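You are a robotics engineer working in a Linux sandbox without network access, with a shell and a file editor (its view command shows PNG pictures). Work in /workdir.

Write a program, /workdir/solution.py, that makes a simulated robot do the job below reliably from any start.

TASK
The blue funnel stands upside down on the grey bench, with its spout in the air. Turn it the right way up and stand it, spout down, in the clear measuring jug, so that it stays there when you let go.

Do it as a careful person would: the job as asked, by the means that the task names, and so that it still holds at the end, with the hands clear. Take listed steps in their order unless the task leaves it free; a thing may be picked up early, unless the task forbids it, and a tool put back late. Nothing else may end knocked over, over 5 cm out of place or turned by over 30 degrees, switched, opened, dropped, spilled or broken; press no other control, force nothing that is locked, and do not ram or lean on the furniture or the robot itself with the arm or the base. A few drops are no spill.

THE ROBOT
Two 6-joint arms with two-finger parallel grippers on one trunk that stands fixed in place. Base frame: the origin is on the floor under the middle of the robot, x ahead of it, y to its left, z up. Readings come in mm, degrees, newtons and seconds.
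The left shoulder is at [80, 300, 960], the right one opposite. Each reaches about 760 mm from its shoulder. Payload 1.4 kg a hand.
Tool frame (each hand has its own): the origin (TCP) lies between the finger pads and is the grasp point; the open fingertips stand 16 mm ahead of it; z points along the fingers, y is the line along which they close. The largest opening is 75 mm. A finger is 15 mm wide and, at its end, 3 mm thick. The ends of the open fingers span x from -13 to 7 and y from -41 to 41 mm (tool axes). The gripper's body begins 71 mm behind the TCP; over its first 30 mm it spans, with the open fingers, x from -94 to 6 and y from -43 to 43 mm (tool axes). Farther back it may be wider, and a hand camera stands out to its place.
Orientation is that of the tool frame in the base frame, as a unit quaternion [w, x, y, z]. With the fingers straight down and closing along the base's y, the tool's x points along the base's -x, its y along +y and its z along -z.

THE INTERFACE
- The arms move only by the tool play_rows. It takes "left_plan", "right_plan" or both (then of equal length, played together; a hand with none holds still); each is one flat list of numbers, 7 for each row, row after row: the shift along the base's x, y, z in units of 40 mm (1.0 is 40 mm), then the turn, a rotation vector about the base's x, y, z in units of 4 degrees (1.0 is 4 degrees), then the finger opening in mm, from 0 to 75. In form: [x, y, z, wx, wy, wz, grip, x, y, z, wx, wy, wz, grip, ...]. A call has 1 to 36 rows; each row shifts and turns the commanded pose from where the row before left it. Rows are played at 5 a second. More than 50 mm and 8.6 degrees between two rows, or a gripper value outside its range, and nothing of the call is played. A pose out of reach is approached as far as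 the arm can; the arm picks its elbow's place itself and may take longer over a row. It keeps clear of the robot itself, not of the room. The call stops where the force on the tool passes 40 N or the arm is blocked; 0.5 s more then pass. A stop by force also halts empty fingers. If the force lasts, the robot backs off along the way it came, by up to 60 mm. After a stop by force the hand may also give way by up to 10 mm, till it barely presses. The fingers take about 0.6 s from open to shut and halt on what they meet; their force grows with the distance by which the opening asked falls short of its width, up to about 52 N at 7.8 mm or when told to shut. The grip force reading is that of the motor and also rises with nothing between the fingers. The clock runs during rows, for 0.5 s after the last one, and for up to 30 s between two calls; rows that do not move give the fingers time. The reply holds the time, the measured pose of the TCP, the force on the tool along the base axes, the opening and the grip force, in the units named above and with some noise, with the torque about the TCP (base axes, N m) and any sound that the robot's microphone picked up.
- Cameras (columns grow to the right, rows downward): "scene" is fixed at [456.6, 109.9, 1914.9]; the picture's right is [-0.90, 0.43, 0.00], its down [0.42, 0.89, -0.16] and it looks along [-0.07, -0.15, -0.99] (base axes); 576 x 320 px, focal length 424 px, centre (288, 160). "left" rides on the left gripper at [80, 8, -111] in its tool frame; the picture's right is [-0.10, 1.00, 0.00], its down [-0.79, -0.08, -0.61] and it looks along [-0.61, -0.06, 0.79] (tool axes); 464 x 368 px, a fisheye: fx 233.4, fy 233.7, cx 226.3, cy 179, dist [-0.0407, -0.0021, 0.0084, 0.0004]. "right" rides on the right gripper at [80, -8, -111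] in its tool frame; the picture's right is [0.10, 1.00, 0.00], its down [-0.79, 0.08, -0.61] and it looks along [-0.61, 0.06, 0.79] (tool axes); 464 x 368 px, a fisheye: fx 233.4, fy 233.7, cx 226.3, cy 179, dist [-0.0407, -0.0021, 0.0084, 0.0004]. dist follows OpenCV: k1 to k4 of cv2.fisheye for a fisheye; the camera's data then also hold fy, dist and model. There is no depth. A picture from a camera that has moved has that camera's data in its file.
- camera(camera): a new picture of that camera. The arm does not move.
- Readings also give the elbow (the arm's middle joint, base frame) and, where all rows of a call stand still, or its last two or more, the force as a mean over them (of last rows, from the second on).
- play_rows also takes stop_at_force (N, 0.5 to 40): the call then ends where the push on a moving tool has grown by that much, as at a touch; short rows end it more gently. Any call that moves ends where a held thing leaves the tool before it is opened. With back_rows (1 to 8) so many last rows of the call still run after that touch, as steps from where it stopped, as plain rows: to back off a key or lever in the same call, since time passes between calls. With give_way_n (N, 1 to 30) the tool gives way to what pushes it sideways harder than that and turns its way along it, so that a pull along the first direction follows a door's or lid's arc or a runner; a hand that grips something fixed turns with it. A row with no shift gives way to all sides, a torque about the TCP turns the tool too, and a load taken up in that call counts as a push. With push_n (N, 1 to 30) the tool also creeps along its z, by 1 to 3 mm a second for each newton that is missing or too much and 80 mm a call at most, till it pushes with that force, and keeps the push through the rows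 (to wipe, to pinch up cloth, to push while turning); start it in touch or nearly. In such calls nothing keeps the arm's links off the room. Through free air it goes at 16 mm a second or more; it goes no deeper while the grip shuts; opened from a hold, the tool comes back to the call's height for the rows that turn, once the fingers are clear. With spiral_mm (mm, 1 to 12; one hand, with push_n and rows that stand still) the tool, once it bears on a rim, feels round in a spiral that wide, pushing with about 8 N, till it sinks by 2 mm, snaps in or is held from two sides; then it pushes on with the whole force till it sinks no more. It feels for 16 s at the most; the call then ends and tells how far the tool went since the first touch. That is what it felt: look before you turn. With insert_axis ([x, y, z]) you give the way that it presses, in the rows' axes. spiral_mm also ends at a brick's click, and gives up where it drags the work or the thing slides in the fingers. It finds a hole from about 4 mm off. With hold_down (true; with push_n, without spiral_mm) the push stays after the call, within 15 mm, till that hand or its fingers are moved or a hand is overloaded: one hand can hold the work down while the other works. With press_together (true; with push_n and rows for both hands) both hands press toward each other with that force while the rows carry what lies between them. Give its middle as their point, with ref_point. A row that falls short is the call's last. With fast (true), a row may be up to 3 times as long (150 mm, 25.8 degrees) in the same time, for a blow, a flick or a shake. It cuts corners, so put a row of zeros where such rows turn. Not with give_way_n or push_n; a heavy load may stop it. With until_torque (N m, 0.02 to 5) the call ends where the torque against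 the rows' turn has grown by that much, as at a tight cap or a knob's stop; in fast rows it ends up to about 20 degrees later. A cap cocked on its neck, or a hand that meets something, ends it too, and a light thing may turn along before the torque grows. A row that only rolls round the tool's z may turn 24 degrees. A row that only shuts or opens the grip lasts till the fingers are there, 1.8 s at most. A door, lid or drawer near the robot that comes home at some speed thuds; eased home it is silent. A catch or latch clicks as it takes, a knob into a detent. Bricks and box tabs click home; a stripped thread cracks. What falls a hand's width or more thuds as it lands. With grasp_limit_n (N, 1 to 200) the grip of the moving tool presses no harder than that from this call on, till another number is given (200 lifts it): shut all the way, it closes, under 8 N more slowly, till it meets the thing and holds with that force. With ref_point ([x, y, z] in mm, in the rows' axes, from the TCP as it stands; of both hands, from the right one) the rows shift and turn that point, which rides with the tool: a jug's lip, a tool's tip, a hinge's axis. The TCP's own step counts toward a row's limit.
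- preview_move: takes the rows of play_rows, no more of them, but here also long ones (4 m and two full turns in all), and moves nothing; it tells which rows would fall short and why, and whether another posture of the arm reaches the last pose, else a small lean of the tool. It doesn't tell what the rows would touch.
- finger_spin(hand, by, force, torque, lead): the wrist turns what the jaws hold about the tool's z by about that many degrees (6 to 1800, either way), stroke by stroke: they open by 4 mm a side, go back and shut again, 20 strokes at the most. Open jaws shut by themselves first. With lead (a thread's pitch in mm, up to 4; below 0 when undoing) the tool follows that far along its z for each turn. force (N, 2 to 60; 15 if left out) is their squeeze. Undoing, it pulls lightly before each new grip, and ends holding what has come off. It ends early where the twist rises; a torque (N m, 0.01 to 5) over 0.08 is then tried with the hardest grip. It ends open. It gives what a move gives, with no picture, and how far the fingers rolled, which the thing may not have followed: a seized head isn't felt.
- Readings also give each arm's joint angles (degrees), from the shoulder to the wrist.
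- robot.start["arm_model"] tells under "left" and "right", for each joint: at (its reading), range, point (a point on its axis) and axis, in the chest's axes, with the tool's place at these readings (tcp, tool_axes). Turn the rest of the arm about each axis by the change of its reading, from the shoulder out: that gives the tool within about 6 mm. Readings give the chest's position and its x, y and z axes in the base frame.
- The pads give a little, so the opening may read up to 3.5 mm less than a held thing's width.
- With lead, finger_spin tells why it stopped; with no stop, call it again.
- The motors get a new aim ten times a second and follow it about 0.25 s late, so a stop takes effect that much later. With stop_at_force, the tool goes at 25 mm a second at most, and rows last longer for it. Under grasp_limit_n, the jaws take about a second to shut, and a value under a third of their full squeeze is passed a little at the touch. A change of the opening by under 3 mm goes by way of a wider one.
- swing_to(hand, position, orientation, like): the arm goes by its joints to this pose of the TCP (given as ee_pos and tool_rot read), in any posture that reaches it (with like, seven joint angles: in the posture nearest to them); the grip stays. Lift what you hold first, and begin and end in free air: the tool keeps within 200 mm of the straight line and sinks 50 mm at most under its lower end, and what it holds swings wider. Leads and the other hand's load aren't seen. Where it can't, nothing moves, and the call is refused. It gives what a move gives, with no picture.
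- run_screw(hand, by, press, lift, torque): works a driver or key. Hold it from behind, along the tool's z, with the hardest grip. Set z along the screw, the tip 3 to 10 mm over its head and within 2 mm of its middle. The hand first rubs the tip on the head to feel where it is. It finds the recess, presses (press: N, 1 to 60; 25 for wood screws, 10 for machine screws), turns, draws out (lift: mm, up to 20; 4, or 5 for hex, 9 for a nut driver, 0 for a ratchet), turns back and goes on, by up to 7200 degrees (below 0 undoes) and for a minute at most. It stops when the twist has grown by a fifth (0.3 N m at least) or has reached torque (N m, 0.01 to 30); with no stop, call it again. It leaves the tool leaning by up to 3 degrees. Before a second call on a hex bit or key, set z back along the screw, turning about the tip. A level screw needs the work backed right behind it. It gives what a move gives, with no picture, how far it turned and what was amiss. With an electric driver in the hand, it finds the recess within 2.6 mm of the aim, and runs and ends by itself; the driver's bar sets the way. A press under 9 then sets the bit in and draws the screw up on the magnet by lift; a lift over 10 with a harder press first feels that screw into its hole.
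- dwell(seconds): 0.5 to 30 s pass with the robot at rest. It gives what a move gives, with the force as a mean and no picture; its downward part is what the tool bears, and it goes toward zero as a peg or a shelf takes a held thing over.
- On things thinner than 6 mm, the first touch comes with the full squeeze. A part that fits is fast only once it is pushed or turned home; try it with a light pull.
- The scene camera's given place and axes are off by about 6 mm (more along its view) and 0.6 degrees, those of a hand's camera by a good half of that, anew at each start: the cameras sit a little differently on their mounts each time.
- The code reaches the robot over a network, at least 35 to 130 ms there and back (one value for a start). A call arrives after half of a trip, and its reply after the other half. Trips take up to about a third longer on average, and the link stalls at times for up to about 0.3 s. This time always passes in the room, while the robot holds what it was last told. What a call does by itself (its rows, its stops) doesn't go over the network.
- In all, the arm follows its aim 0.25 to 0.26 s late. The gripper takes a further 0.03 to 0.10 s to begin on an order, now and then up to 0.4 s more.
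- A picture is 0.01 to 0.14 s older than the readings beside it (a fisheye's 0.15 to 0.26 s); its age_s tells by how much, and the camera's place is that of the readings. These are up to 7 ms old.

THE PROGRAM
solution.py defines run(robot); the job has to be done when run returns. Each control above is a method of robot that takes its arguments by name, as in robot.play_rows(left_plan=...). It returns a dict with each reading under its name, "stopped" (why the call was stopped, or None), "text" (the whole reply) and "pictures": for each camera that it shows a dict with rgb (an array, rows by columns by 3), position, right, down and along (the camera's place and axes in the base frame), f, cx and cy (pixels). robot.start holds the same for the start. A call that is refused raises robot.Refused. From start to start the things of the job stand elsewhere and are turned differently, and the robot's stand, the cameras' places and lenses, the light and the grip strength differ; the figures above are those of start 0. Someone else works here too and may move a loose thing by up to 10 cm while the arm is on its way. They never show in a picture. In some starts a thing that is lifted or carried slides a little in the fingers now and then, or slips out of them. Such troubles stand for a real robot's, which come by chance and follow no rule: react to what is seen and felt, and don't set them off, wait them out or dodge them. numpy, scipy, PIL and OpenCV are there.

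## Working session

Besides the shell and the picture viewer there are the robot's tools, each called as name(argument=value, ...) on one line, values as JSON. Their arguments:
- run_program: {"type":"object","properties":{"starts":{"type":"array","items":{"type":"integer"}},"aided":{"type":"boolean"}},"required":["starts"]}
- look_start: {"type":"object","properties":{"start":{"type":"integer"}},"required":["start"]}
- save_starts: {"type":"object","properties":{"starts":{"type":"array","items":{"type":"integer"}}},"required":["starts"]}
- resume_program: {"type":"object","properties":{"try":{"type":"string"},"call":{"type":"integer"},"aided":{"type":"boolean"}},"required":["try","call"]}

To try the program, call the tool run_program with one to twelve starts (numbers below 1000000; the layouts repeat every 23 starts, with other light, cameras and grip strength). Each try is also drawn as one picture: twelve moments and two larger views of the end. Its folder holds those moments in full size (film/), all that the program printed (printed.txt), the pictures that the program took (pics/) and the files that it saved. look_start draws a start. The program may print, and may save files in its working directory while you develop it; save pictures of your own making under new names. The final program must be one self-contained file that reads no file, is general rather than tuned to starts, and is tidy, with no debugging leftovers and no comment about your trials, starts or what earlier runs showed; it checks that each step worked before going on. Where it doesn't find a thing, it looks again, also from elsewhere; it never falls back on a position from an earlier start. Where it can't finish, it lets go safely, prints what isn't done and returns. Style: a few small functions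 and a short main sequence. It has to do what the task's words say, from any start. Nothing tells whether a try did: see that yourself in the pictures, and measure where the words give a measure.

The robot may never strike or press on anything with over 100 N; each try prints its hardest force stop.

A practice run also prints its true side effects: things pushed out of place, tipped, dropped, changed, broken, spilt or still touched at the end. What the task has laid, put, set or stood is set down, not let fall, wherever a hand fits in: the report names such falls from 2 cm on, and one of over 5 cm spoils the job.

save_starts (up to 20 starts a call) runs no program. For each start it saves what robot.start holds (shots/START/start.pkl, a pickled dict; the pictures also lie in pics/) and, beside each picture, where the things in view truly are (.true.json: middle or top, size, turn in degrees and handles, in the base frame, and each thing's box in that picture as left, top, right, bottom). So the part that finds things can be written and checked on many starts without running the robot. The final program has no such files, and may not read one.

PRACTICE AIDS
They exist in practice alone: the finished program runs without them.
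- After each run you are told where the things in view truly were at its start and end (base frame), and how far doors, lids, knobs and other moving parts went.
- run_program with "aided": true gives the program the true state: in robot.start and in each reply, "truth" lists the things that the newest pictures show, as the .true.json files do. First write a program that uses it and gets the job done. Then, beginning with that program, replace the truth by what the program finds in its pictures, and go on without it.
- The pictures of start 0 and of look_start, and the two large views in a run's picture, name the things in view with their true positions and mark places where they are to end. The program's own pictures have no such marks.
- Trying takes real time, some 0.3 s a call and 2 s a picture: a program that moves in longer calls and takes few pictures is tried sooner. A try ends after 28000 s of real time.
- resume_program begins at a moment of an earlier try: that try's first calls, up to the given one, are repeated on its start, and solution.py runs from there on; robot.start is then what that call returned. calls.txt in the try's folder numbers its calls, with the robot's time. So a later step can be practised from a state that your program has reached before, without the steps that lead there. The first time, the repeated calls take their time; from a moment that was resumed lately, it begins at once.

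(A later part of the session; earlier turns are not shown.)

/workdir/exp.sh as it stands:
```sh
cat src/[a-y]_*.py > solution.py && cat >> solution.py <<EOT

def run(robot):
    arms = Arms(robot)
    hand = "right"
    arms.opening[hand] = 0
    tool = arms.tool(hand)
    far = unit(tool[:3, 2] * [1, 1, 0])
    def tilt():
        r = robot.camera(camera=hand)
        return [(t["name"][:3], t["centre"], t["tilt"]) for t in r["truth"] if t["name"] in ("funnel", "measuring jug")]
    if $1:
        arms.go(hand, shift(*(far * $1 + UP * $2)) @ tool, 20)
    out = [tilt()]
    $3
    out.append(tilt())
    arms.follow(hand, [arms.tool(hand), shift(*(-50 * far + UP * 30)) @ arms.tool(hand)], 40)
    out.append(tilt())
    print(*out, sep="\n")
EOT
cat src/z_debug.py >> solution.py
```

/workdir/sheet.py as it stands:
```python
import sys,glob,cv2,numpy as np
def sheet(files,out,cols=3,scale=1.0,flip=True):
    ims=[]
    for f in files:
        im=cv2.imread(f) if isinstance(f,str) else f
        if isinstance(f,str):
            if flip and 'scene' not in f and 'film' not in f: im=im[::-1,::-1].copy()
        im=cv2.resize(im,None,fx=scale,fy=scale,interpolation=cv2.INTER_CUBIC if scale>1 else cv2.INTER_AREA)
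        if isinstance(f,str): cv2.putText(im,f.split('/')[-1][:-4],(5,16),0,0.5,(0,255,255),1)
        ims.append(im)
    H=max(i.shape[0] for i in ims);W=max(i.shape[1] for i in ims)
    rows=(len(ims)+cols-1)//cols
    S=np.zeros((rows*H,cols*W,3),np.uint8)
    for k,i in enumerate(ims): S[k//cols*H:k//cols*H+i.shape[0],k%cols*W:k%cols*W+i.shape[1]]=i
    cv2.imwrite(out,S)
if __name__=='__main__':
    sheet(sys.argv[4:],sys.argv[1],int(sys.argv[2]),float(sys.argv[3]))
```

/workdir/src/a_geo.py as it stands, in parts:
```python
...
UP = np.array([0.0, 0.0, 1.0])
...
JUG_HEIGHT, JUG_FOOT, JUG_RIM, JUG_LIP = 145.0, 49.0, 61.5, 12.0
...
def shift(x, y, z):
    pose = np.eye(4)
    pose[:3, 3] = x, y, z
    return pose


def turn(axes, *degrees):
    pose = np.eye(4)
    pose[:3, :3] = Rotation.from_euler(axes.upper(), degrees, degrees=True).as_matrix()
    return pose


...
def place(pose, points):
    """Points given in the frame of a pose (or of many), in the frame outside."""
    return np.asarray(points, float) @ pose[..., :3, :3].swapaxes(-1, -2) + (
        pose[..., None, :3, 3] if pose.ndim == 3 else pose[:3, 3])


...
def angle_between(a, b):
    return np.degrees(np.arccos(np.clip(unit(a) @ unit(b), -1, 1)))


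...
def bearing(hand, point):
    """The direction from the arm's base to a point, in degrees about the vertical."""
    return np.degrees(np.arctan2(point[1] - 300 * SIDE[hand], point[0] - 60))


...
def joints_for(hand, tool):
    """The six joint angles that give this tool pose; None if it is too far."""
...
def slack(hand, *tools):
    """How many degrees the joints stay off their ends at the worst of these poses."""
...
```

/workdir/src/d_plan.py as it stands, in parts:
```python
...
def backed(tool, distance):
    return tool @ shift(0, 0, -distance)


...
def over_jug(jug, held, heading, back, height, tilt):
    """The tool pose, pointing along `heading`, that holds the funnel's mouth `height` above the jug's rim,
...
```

```bash
cd /workdir && cat > t14.py <<'EOF'
from dev import *
import sys
def tool_of(p):
    r=p['reading']; h=p['name']; w,x,y,z=r[h+'_tool_rot']; T=shift(*r[h+'_ee_pos']); T[:3,:3]=Rotation.from_quat([x,y,z,w]).as_matrix(); return T
for d in sorted(sum([glob.glob(f'runs/{a}*') for a in sys.argv[1:]],[]),key=lambda s:(s[:8],int(s.split('start')[1]))):
    LOG,PICS=pickle.load(open(d+'/log.pkl','rb'))
    k=max(i for i,l in enumerate(LOG) if l['fn']=='fit_jug')
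    jug=LOG[k]['out'][0]; held=inv(tool_of(PICS[LOG[k]['pic']]))@LOG[k-1]['out'][0]
    tips = list(product((-13, 7), (-6, 6), (16,)))
    st=bearing('right',jug[:3,3]); out=[]
    for tilt in (0,6,12):
        low = JUG_HEIGHT + 10 - place(over_jug(np.eye(4), held, 0, 0, 0, tilt), tips)[:, 2].min()
        best=max(((slack('right',P:=over_jug(jug,held,st+a,-9,low,tilt)),round(slack('right',backed(P,15))),a,joints_for('right',P)) for a in range(-40,41,10)),key=lambda o:o[0])
        out.append(f"t{tilt} low{low-145:.0f} sl{best[0]:.0f}/{best[1]} a{best[2]}")
        if tilt==0: q=best[3]
    g=inv(held)
    print(d[5:],jug[:3,3].round(),'r%.0f'%np.hypot(jug[0,3]-60,jug[1,3]+300),'jt%.0f'%angle_between(jug[:3,2],UP),'tool-axis %.0f'%angle_between(g[:3,2],UP),'grip r%.0f z%.0f'%(np.hypot(*g[:2,3]),g[2,3]),*out,None if q is None else q.round())
EOF
python3 t14.py 010 021
```

```text
010_start0 [ 490. -133.  844.] r461 jt3 tool-axis 27 grip r51 z2 t0 low-116 sl31/28 a0 t6 low-111 sl40/38 a0 t12 low-106 sl48/46 a-10 [ 27.  14.  84.  57.  90. -76.]
010_start3 [ 627. -118.  842.] r595 jt2 tool-axis 27 grip r57 z6 t0 low-111 sl-2/-90 a10 t6 low-106 sl28/25 a10 t12 low-100 sl39/39 a0 [ 20.  54.  20.  82.  84. -90.]
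010_start6 [ 510. -308.  869.] r450 jt3 tool-axis 20 grip r55 z3 t0 low-115 sl26/23 a0 t6 low-109 sl34/32 a0 t12 low-104 sl43/40 a-10 [  4.   7.  87.  62.  88. -84.]
010_start7 [ 551. -182.  856.] r505 jt3 tool-axis 33 grip r56 z4 t0 low-114 sl37/36 a0 t6 low-109 sl47/45 a-10 t12 low-103 sl53/51 a-20 [ 21.  15.  85.  49.  94. -81.]
010_start8 [ 602. -156.  859.] r561 jt2 tool-axis 23 grip r55 z1 t0 low-116 sl20/18 a10 t6 low-111 sl33/30 a0 t12 low-105 sl42/40 a-10 [ 17.  33.  55.  68.  84. -92.]
010_start9 [ 524. -110.  834.] r501 jt4 tool-axis 27 grip r52 z4 t0 low-113 sl26/24 a0 t6 low-108 sl37/35 a0 t12 low-103 sl46/43 a-10 [ 27.  26.  69.  62.  90. -76.]
010_start10 [521. -78. 846.] r512 jt3 tool-axis 28 grip r55 z6 t0 low-112 sl28/26 a10 t6 low-106 sl38/36 a0 t12 low-101 sl46/44 a-10 [ 27.  23.  73.  60.  84. -89.]
010_start11 [ 631. -231.  887.] r575 jt5 tool-axis 28 grip r54 z4 t0 low-114 sl25/23 a0 t6 low-108 sl38/36 a0 t12 low-103 sl48/47 a-10 [ 12.  31.  54.  63.  90. -77.]
010_start12 [ 691. -143.  850.] r650 jt3 tool-axis 24 grip r56 z3 t0 low-114 sl-90/-90 a-40 t6 low-109 sl-90/-90 a-40 t12 low-103 sl-90/-90 a-40 None
010_start13 [ 476. -248.  851.] r420 jt2 tool-axis 26 grip r56 z3 t0 low-114 sl30/27 a0 t6 low-108 sl39/36 a-10 t12 low-103 sl47/44 a-10 [ 12.   3.  95.  58.  87. -81.]
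010_start14 [503. -84. 833.] r493 jt5 tool-axis 28 grip r55 z3 t0 low-114 sl29/26 a10 t6 low-109 sl38/36 a0 t12 low-103 sl46/44 a-10 [ 30.  22.  76.  59.  88. -87.]
010_start15 [ 442. -135.  845.] r416 jt4 tool-axis 26 grip r56 z5 t0 low-112 sl31/28 a0 t6 low-107 sl40/37 a0 t12 low-101 sl46/43 a-10 [ 34.   4.  96.  57.  96. -75.]
021_start7 [ 552. -181.  848.] r506 jt3 tool-axis 28 grip r55 z6 t0 low-112 sl31/29 a0 t6 low-106 sl40/37 a-10 t12 low-101 sl49/48 a-10 [ 21.  21.  76.  57.  94. -79.]
021_start11 [ 652. -156.  871.] r609 jt6 tool-axis 28 grip r53 z4 t0 low-113 sl21/20 a10 t6 low-108 sl37/36 a0 t12 low-103 sl46/47 a-10 [ 17.  40.  43.  66.  85. -89.]
021_start14 [502. -73. 835.] r497 jt5 tool-axis 29 grip r56 z3 t0 low-115 sl29/26 a0 t6 low-109 sl40/37 a0 t12 low-104 sl48/46 a-10 [ 32.  22.  74.  59.  90. -78.]
021_start16 [ 560. -121.  849.] r531 jt1 tool-axis 31 grip r51 z4 t0 low-114 sl38/36 a0 t6 low-109 sl47/45 a-10 t12 low-104 sl56/55 a-10 [ 26.  22.  77.  50.  93. -72.]
021_start17 [ 482. -153.  857.] r446 jt2 tool-axis 21 grip r71 z-13 t0 low-130 sl26/24 a10 t6 low-123 sl35/32 a0 t12 low-116 sl41/38 a-10 [ 26.   5.  93.  61.  91. -92.]
021_start18 [ 647. -174.  866.] r600 jt3 tool-axis 25 grip r55 z5 t0 low-112 sl1/-90 a0 t6 low-106 sl28/26 a0 t12 low-101 sl41/40 a-10 [ 14.  50.  23.  80.  82. -83.]
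021_start19 [ 526. -206.  845.] r476 jt4 tool-axis 32 grip r52 z3 t0 low-114 sl39/37 a0 t6 low-109 sl47/45 a-10 t12 low-104 sl54/55 a-10 [ 20.  12.  89.  49.  95. -73.]
021_start20 [569. -63. 842.] r561 jt2 tool-axis 31 grip r51 z5 t0 low-112 sl30/27 a10 t6 low-107 sl42/40 a0 t12 low-102 sl51/49 a-10 [ 27.  32.  60.  58.  83. -84.]
021_start21 [ 539. -243.  837.] r482 jt4 tool-axis 27 grip r51 z2 t0 low-115 sl28/26 a10 t6 low-110 sl38/36 a0 t12 low-105 sl46/44 a-10 [ 10.  20.  78.  60.  87. -89.]
021_start22 [ 522. -227.  844.] r467 jt2 tool-axis 23 grip r58 z2 t0 low-115 sl25/22 a0 t6 low-109 sl34/31 a0 t12 low-104 sl43/40 a-10 [ 14.  17.  79.  63.  89. -78.]
021_start23 [ 498. -136.  840.] r468 jt4 tool-axis 27 grip r58 z6 t0 low-112 sl31/28 a0 t6 low-106 sl40/37 a0 t12 low-101 sl47/45 a-10 [ 29.  15.  84.  57.  95. -78.]
021_start24 [ 691. -167.  853.] r644 jt1 tool-axis 26 grip r55 z4 t0 low-113 sl-90/-90 a-40 t6 low-108 sl-90/-90 a-40 t12 low-102 sl7/9 a10 None
```

```bash
cd /workdir && cat > t15.py <<'EOF'
from dev import *
import sys
def tool_of(p):
    r=p['reading']; h=p['name']; w,x,y,z=r[h+'_tool_rot']; T=shift(*r[h+'_ee_pos']); T[:3,:3]=Rotation.from_quat([x,y,z,w]).as_matrix(); return T
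for d in ['runs/010_start3','runs/010_start12','runs/021_start18','runs/021_start24','runs/010_start13','runs/010_start6','runs/010_start15']:
    LOG,PICS=pickle.load(open(d+'/log.pkl','rb'))
    k=max(i for i,l in enumerate(LOG) if l['fn']=='fit_jug')
    jug=LOG[k]['out'][0]; held0=inv(tool_of(PICS[LOG[k]['pic']]))@LOG[k-1]['out'][0]
    tips = list(product((-13, 7), (-6, 6), (16,)))
    st=bearing('right',jug[:3,3]); print(d)
    for skew in (-45,-30,-15,0,15,30,45):
        held=turn('y',-skew)@held0; out=[]
        for tilt in (0,6,12):
            low = JUG_HEIGHT + 10 - place(over_jug(np.eye(4), held, 0, 0, 0, tilt), tips)[:, 2].min()
            best=max(((slack('right',P:=over_jug(jug,held,st+a,-9,low,tilt),backed(P,15)),a,joints_for('right',P)) for a in range(-60,61,10)),key=lambda o:o[0])
            out.append(f"t{tilt} low{low:.0f} sl{best[0]:.0f} a{best[1]}")
            if tilt==0: q=best[2]
        print('   ',skew,*out,None if q is None else q.round())
EOF
python3 t15.py
```

```text
runs/010_start3
    -45 t0 low33 sl55 a-40 t6 low38 sl62 a-40 t12 low43 sl67 a-40 [ 19.  28.  77.  23.  73. -45.]
    -30 t0 low34 sl35 a-30 t6 low39 sl46 a-30 t12 low45 sl55 a-30 [ 20.  36.  57.  47.  78. -53.]
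    -15 t0 low34 sl10 a-10 t6 low40 sl33 a-10 t12 low45 sl45 a-10 [ 20.  47.  34.  70.  79. -72.]
    0 t0 low34 sl-90 a-60 t6 low39 sl25 a10 t12 low45 sl39 a0 None
    15 t0 low35 sl12 a20 t6 low40 sl25 a10 t12 low45 sl33 a10 [ 22.  47.  36.  71.  96. -96.]
    30 t0 low36 sl17 a20 t6 low42 sl26 a20 t12 low47 sl33 a10 [ 27.  47.  41.  67. 112. -92.]
    45 t0 low37 sl17 a20 t6 low42 sl30 a20 t12 low47 sl30 a20 [ 31.  51.  40.  65. 129. -89.]
runs/010_start12
    -45 t0 low30 sl21 a-50 t6 low35 sl31 a-50 t12 low41 sl40 a-40 [ 17.  47.  43.  39.  77. -41.]
    -30 t0 low31 sl-90 a-60 t6 low37 sl-90 a-60 t12 low42 sl19 a-30 None
    -15 t0 low32 sl-90 a-60 t6 low37 sl-90 a-60 t12 low42 sl-90 a-60 None
    0 t0 low31 sl-90 a-60 t6 low36 sl-90 a-60 t12 low42 sl-90 a-60 None
    15 t0 low32 sl-90 a-60 t6 low37 sl-90 a-60 t12 low43 sl-1 a30 None
    30 t0 low34 sl-90 a-60 t6 low39 sl2 a30 t12 low44 sl12 a20 None
    45 t0 low34 sl1 a30 t6 low40 sl9 a30 t12 low45 sl13 a20 [  24.   60.   23.   64.  122. -110.]
runs/021_start18
    -45 t0 low31 sl65 a-50 t6 low36 sl69 a-50 t12 low42 sl73 a-50 [ 14.  22.  87.  11.  74. -37.]
    -30 t0 low33 sl45 a-40 t6 low38 sl53 a-40 t12 low43 sl60 a-40 [ 15.  29.  67.  36.  77. -46.]
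    -15 t0 low33 sl22 a-20 t6 low39 sl38 a-20 t12 low44 sl49 a-20 [ 14.  40.  44.  62.  77. -65.]
    0 t0 low33 sl-90 a-60 t6 low39 sl26 a0 t12 low44 sl40 a-10 None
    15 t0 low33 sl11 a20 t6 low38 sl26 a10 t12 low43 sl36 a0 [  15.   44.   37.   73.   89. -101.]
    30 t0 low35 sl20 a20 t6 low40 sl25 a10 t12 low45 sl32 a10 [ 20.  41.  47.  65. 106. -97.]
    45 t0 low36 sl24 a20 t6 low41 sl24 a20 t12 low46 sl33 a10 [ 24.  42.  51.  60. 123. -94.]
runs/021_start24
    -45 t0 low30 sl36 a-40 t6 low36 sl45 a-40 t12 low41 sl52 a-40 [ 13.  39.  58.  29.  72. -43.]
    -30 t0 low32 sl-90 a-60 t6 low37 sl21 a-30 t12 low42 sl36 a-20 None
    -15 t0 low32 sl-90 a-60 t6 low38 sl-90 a-60 t12 low43 sl19 a-10 None
    0 t0 low32 sl-90 a-60 t6 low37 sl-90 a-60 t12 low43 sl7 a10 None
    15 t0 low33 sl-90 a-60 t6 low38 sl-90 a-60 t12 low43 sl13 a30 None
    30 t0 low35 sl-7 a50 t6 low40 sl5 a40 t12 low45 sl17 a30 [  13.   57.   21.   70.   93. -125.]
    45 t0 low35 sl5 a40 t6 low41 sl14 a30 t12 low45 sl19 a30 [  19.   49.   43.   51.  115. -113.]
runs/010_start13
    -45 t0 low30 sl56 a-60 t6 low35 sl53 a-60 t12 low41 sl49 a-60 [ 17.  -9. 119.  16.  92. -29.]
    -30 t0 low31 sl50 a-50 t6 low37 sl56 a-40 t12 low42 sl61 a-50 [ 17.  -2. 105.  35.  93. -34.]
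    -15 t0 low32 sl35 a-30 t6 low37 sl43 a-30 t12 low43 sl51 a-20 [ 15.   2.  96.  50.  90. -51.]
    0 t0 low31 sl27 a0 t6 low37 sl36 a0 t12 low42 sl44 a-10 [ 12.   3.  95.  58.  87. -81.]
    15 t0 low32 sl28 a10 t6 low37 sl33 a0 t12 low43 sl42 a0 [ 17.   3.  97.  57. 100. -86.]
    30 t0 low34 sl27 a10 t6 low39 sl35 a10 t12 low44 sl40 a10 [ 23.   7.  97.  58. 117. -78.]
    45 t0 low35 sl33 a20 t6 low40 sl33 a20 t12 low45 sl39 a10 [ 26.   6. 105.  49. 129. -85.]
runs/010_start6
    -45 t0 low30 sl64 a-60 t6 low35 sl61 a-60 t12 low41 sl57 a-60 [  5.  -5. 111.  21.  85. -29.]
    -30 t0 low31 sl45 a-50 t6 low36 sl50 a-50 t12 low42 sl57 a-40 [  6.   3.  96.  41.  87. -37.]
    -15 t0 low31 sl29 a-30 t6 low36 sl37 a-30 t12 low42 sl45 a-20 [  5.   8.  86.  56.  87. -54.]
    0 t0 low30 sl23 a0 t6 low36 sl32 a0 t12 low41 sl40 a-10 [  4.   7.  87.  62.  88. -84.]
    15 t0 low32 sl25 a10 t6 low37 sl30 a0 t12 low43 sl39 a0 [  8.   7.  91.  60. 102. -89.]
    30 t0 low34 sl26 a10 t6 low39 sl34 a10 t12 low44 sl36 a10 [ 15.  10.  91.  59. 119. -82.]
    45 t0 low34 sl28 a20 t6 low39 sl31 a10 t12 low45 sl40 a10 [ 17.   7. 102.  47. 132. -90.]
runs/010_start15
    -45 t0 low32 sl60 a-60 t6 low38 sl57 a-60 t12 low43 sl53 a-60 [ 37.  -5. 115.  21. 101. -27.]
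    -30 t0 low33 sl47 a-40 t6 low39 sl53 a-40 t12 low44 sl60 a-40 [ 34.  -1. 104.  39.  92. -42.]
    -15 t0 low34 sl33 a-20 t6 low39 sl41 a-20 t12 low44 sl50 a-20 [ 33.   3.  97.  52.  92. -58.]
    0 t0 low33 sl28 a10 t6 low38 sl37 a0 t12 low44 sl43 a-10 [ 30.   2.  98.  57.  90. -88.]
    15 t0 low34 sl28 a10 t6 low40 sl36 a10 t12 low45 sl40 a0 [ 37.   5.  97.  57. 108. -80.]
    30 t0 low36 sl32 a20 t6 low41 sl33 a10 t12 low46 sl42 a10 [ 41.   4. 103.  51. 120. -86.]
    45 t0 low36 sl33 a20 t6 low42 sl39 a20 t12 low47 sl38 a20 [ 45.  10. 103.  51. 136. -79.]
```

```bash
cd /workdir && cp -r src src_v2 && tail -22 runs/021_start24/trace.txt && sh exp.sh -6 0 "arms.play(hand, [(-2.4 * arms.tool(hand)[:3, 2], np.zeros(3))] * 7, [0, 14, 22, 30, 38, 46, 50])"
```

```text
   fit_funnel pic 17 [ 682.2 -170.4 1058.6] [ 27.  12. -96.] d [-0.1 -0.9  0.6] [-0.1  0.3 -0.1] q 85.0 0.1s
   fit_jug pic 17 [ 688.9 -163.5  855.1] [  0.  -1. 100.] d [-2.1  1.5  0.2] [ 0.6 -0.1 -0.7] q [37. 17.] 0.2s
49 t82 right 10 [ 648.1 -174.6 1029.6] q [ 16  50  31  60  89 -78] F [2 0 1] o 6.0 50.8 
50 t84 right 4 [ 647.  -174.5 1027.3] q [ 16  50  31  60  89 -77] F [-2  0 -1] o 6.0 50.8 
51 camera right pic 18
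   fit_funnel pic 18 [ 698.  -164.8 1043.3] [ 20.   6. -98.] d [-0.5 -1.   0.8] [ 0.2 -0.  -0.3] q 76.0 0.1s
   fit_jug pic 18 [ 689.  -164.7  856.9] [  1.  -2. 100.] d [ 0.  -1.2  1.8] [0.4 0.4 3.3] q [28. 21.] 0.2s
52 t87 right 11 [ 649.8 -181.  1017.1] q [ 13  50  34  60  81 -88] F [ 2  2 -1] o 6.0 50.7 
53 t88 right 5 [ 649.6 -184.6 1031.7] q [ 12  49  32  61  80 -89] F [4 2 1] o 6.0 51.0 
54 t90 right 4 [ 649.9 -184.6 1037.6] q [ 12  50  31  62  80 -89] F [-5 -1 -2] o 6.0 51.3 
55 camera right pic 19
   fit_funnel pic 19 [ 698.4 -164.5 1053.5] [ 20.   9. -98.] d [ 0.5  0.7 -0.6] [-0.2 -0.  -0.2] q 78.0 0.1s
   fit_jug pic 19 [ 690.5 -167.   852.7] [  1.   0. 100.] d [ 1.6 -2.3 -4.2] [-1.2  0.3 -0.3] q [45. 16.] 0.2s
before [  5.5   0.1 200.8] 13.315169619125516
56 t92 right 9 [ 643.7 -188.2 1041.9] q [ 12  48  33  62  80 -89] F [7 2 3] o 49.8 0.1 
57 t95 right 10 [ 603.2 -206.7 1067.8] q [ 11  34  51  59  79 -90] F [6 2 3] o 49.8 0.0 
58 camera right pic 20
   fit_funnel pic 20 [ 693.2 -167.5 1007.9] [ 22.   9. -97.] d [ 0.6 -0.7  1.2] [  5.4 -13.6   0.5] q 86.0 0.1s
after [ -0.9  -0.2 155.2] 14.638046314473243
59 t101 right 24 [ 271.6 -392.7 1028.5] q [-28 -25 115  62  77 -26] F [2 0 2] o 49.8 0.0 
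60 camera scene pic 21
   fit_funnel pic 21 [ 695.  -165.6  979.8] [ 25.  12. -96.] d [  1.8   1.9 -28.1] [ 1.7 -1.7  0.3] q 85.0 0.0s
```

resume_program(try="021_start18", call=55, aided=true)

```text
start 18: the program ran to its end; ended at 101 s after 7 calls; force stops 0; side effects: none; picture: runs/022_start18/film.png
truly, at the start (base frame, mm): funnel middle [465.0, 202.0, 912.0], turned -69.0 degrees; measuring jug middle [638.0, -166.0, 922.0], turned 86.0 degrees; steel coupon middle [770.0, 210.0, 851.0], turned 174.0 degrees; steel coupon middle [790.0, 90.0, 851.0], turned -175.0 degrees
truly, at the end (base frame, mm): funnel middle [653.0, -169.0, 943.0], turned 53.0 degrees; measuring jug middle [638.0, -166.0, 922.0], turned 86.0 degrees; steel coupon middle [922.0, -217.0, 858.0], turned 92.0 degrees; steel coupon middle [922.0, -215.0, 855.0], turned 90.0 degrees
[('fun', [652.0, -170.0, 969.0], 175), ('mea', [638.0, -166.0, 922.0], 0)]
[('fun', [653.0, -169.0, 943.0], 172), ('mea', [638.0, -166.0, 922.0], 0)]
[('fun', [653.0, -169.0, 943.0], 172), ('mea', [638.0, -166.0, 922.0], 0)]
```

```bash
cd /workdir && sh exp.sh -10 0 "arms.play(hand, [(-2.4 * arms.tool(hand)[:3, 2], np.zeros(3))] * 7, [0, 14, 22, 30, 38, 46, 50])"
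```

```text
(no output)
```

resume_program(try="021_start18", call=55, aided=true)

```text
start 18: the program ran to its end; ended at 100 s after 6 calls; force stops 0; side effects: none; picture: runs/023_start18/film.png
truly, at the start (base frame, mm): funnel middle [465.0, 202.0, 912.0], turned -69.0 degrees; measuring jug middle [638.0, -166.0, 922.0], turned 86.0 degrees; steel coupon middle [770.0, 210.0, 851.0], turned 174.0 degrees; steel coupon middle [790.0, 90.0, 851.0], turned -175.0 degrees
truly, at the end (base frame, mm): funnel middle [652.0, -170.0, 943.0], turned 54.0 degrees; measuring jug middle [638.0, -166.0, 922.0], turned 86.0 degrees; steel coupon middle [922.0, -217.0, 858.0], turned 92.0 degrees; steel coupon middle [922.0, -215.0, 855.0], turned 90.0 degrees
[('fun', [650.0, -172.0, 969.0], 175), ('mea', [638.0, -166.0, 922.0], 0)]
[('fun', [652.0, -170.0, 943.0], 173), ('mea', [638.0, -166.0, 922.0], 0)]
[('fun', [652.0, -170.0, 943.0], 173), ('mea', [638.0, -166.0, 922.0], 0)]
```

```bash
cd /workdir && sh exp.sh -5 -8 "arms.play(hand, [(-2.4 * arms.tool(hand)[:3, 2], np.zeros(3))] * 7, [0, 14, 22, 30, 38, 46, 50])"
```

```text
(no output)
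```

resume_program(try="021_start24", call=55, aided=true)

```text
start 24: the program ran to its end; ended at 100 s after 8 calls; force stops 0; side effects: none; picture: runs/024_start24/film.png
truly, at the start (base frame, mm): funnel middle [477.0, 156.0, 912.0], turned -135.0 degrees; measuring jug middle [698.0, -158.0, 922.0], turned 52.0 degrees; steel coupon middle [770.0, 160.0, 851.0], turned 174.0 degrees; safety drawer middle [758.0, 122.0, 734.0], slid to 0.0 (shut 0.0, open 400.0)
truly, at the end (base frame, mm): funnel middle [697.0, -158.0, 941.0], turned 123.0 degrees; measuring jug middle [698.0, -159.0, 922.0], turned 52.0 degrees; steel coupon middle [790.0, 40.0, 851.0], turned -175.0 degrees; steel coupon middle [922.0, -267.0, 858.0], turned 92.0 degrees; blue stock tray middle [970.0, -260.0, 870.0], turned 92.0 degrees
truly, parts that move: safety drawer slides from 0 (shut) to 400 (open) mm: 0 at the start, 0 to 0 on the way, 0 at the end
[('fun', [700.0, -154.0, 982.0], 169), ('mea', [698.0, -158.0, 922.0], 0)]
[('fun', [697.0, -158.0, 941.0], 168), ('mea', [698.0, -159.0, 922.0], 0)]
[('fun', [697.0, -158.0, 941.0], 168), ('mea', [698.0, -159.0, 922.0], 0)]
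```

```bash
cd /workdir && sh exp.sh -10 -8 "arms.play(hand, [(-2.4 * arms.tool(hand)[:3, 2], np.zeros(3))] * 7, [0, 14, 22, 30, 38, 46, 50])"
```

```text
(no output)
```

resume_program(try="021_start24", call=55, aided=true)

```text
start 24: the program ran to its end; ended at 100 s after 8 calls; force stops 0; side effects: none; picture: runs/025_start24/film.png
truly, at the start (base frame, mm): funnel middle [477.0, 156.0, 912.0], turned -135.0 degrees; measuring jug middle [698.0, -158.0, 922.0], turned 52.0 degrees; steel coupon middle [770.0, 160.0, 851.0], turned 174.0 degrees; safety drawer middle [758.0, 122.0, 734.0], slid to 0.0 (shut 0.0, open 400.0)
truly, at the end (base frame, mm): funnel middle [691.0, -160.0, 942.0], turned 118.0 degrees; measuring jug middle [698.0, -159.0, 922.0], turned 52.0 degrees; steel coupon middle [790.0, 40.0, 851.0], turned -175.0 degrees; steel coupon middle [922.0, -267.0, 858.0], turned 92.0 degrees; blue stock tray middle [970.0, -260.0, 870.0], turned 92.0 degrees
truly, parts that move: safety drawer slides from 0 (shut) to 400 (open) mm: 0 at the start, 0 to 0 on the way, 0 at the end
[('fun', [695.0, -156.0, 982.0], 169), ('mea', [698.0, -158.0, 922.0], 0)]
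[('fun', [691.0, -160.0, 942.0], 175), ('mea', [698.0, -159.0, 922.0], 0)]
[('fun', [691.0, -160.0, 942.0], 175), ('mea', [698.0, -159.0, 922.0], 0)]
```

```bash
cd /workdir && sed -i 's/NO_JUG/shift(5000,0,850)/' t13.py && python3 t13.py
```

```text
heading of spout: 0,30,...; S left spout, R right rim, r right rim flipped, s right spout, l left rim, x left spout steep
420 rrSRRSxSSSSl|S rRRRRRxSSSsr|S rRRRRRxSSsRr|S RRRRRsxSsRrr|S RRRRssxssRrr|S
520 rllRSxxxSSll|S rrRRRsxxSSsr|S rRRRRsxSSsrr|S RRRRR.xSlRrr|S RRRRs...srrR|S
620 lllSSxxxSSll|S rlRRxxxxSllr|S rRRRR.xxllrr|S RRRRR.xxxRrr|S RRRRs...srrr|s
700 llllxx.xxlll|S lllxx..xSlll|S rlRRx..xxllr|S rRRRs.....rr|s RRRR.....rrr|s
```

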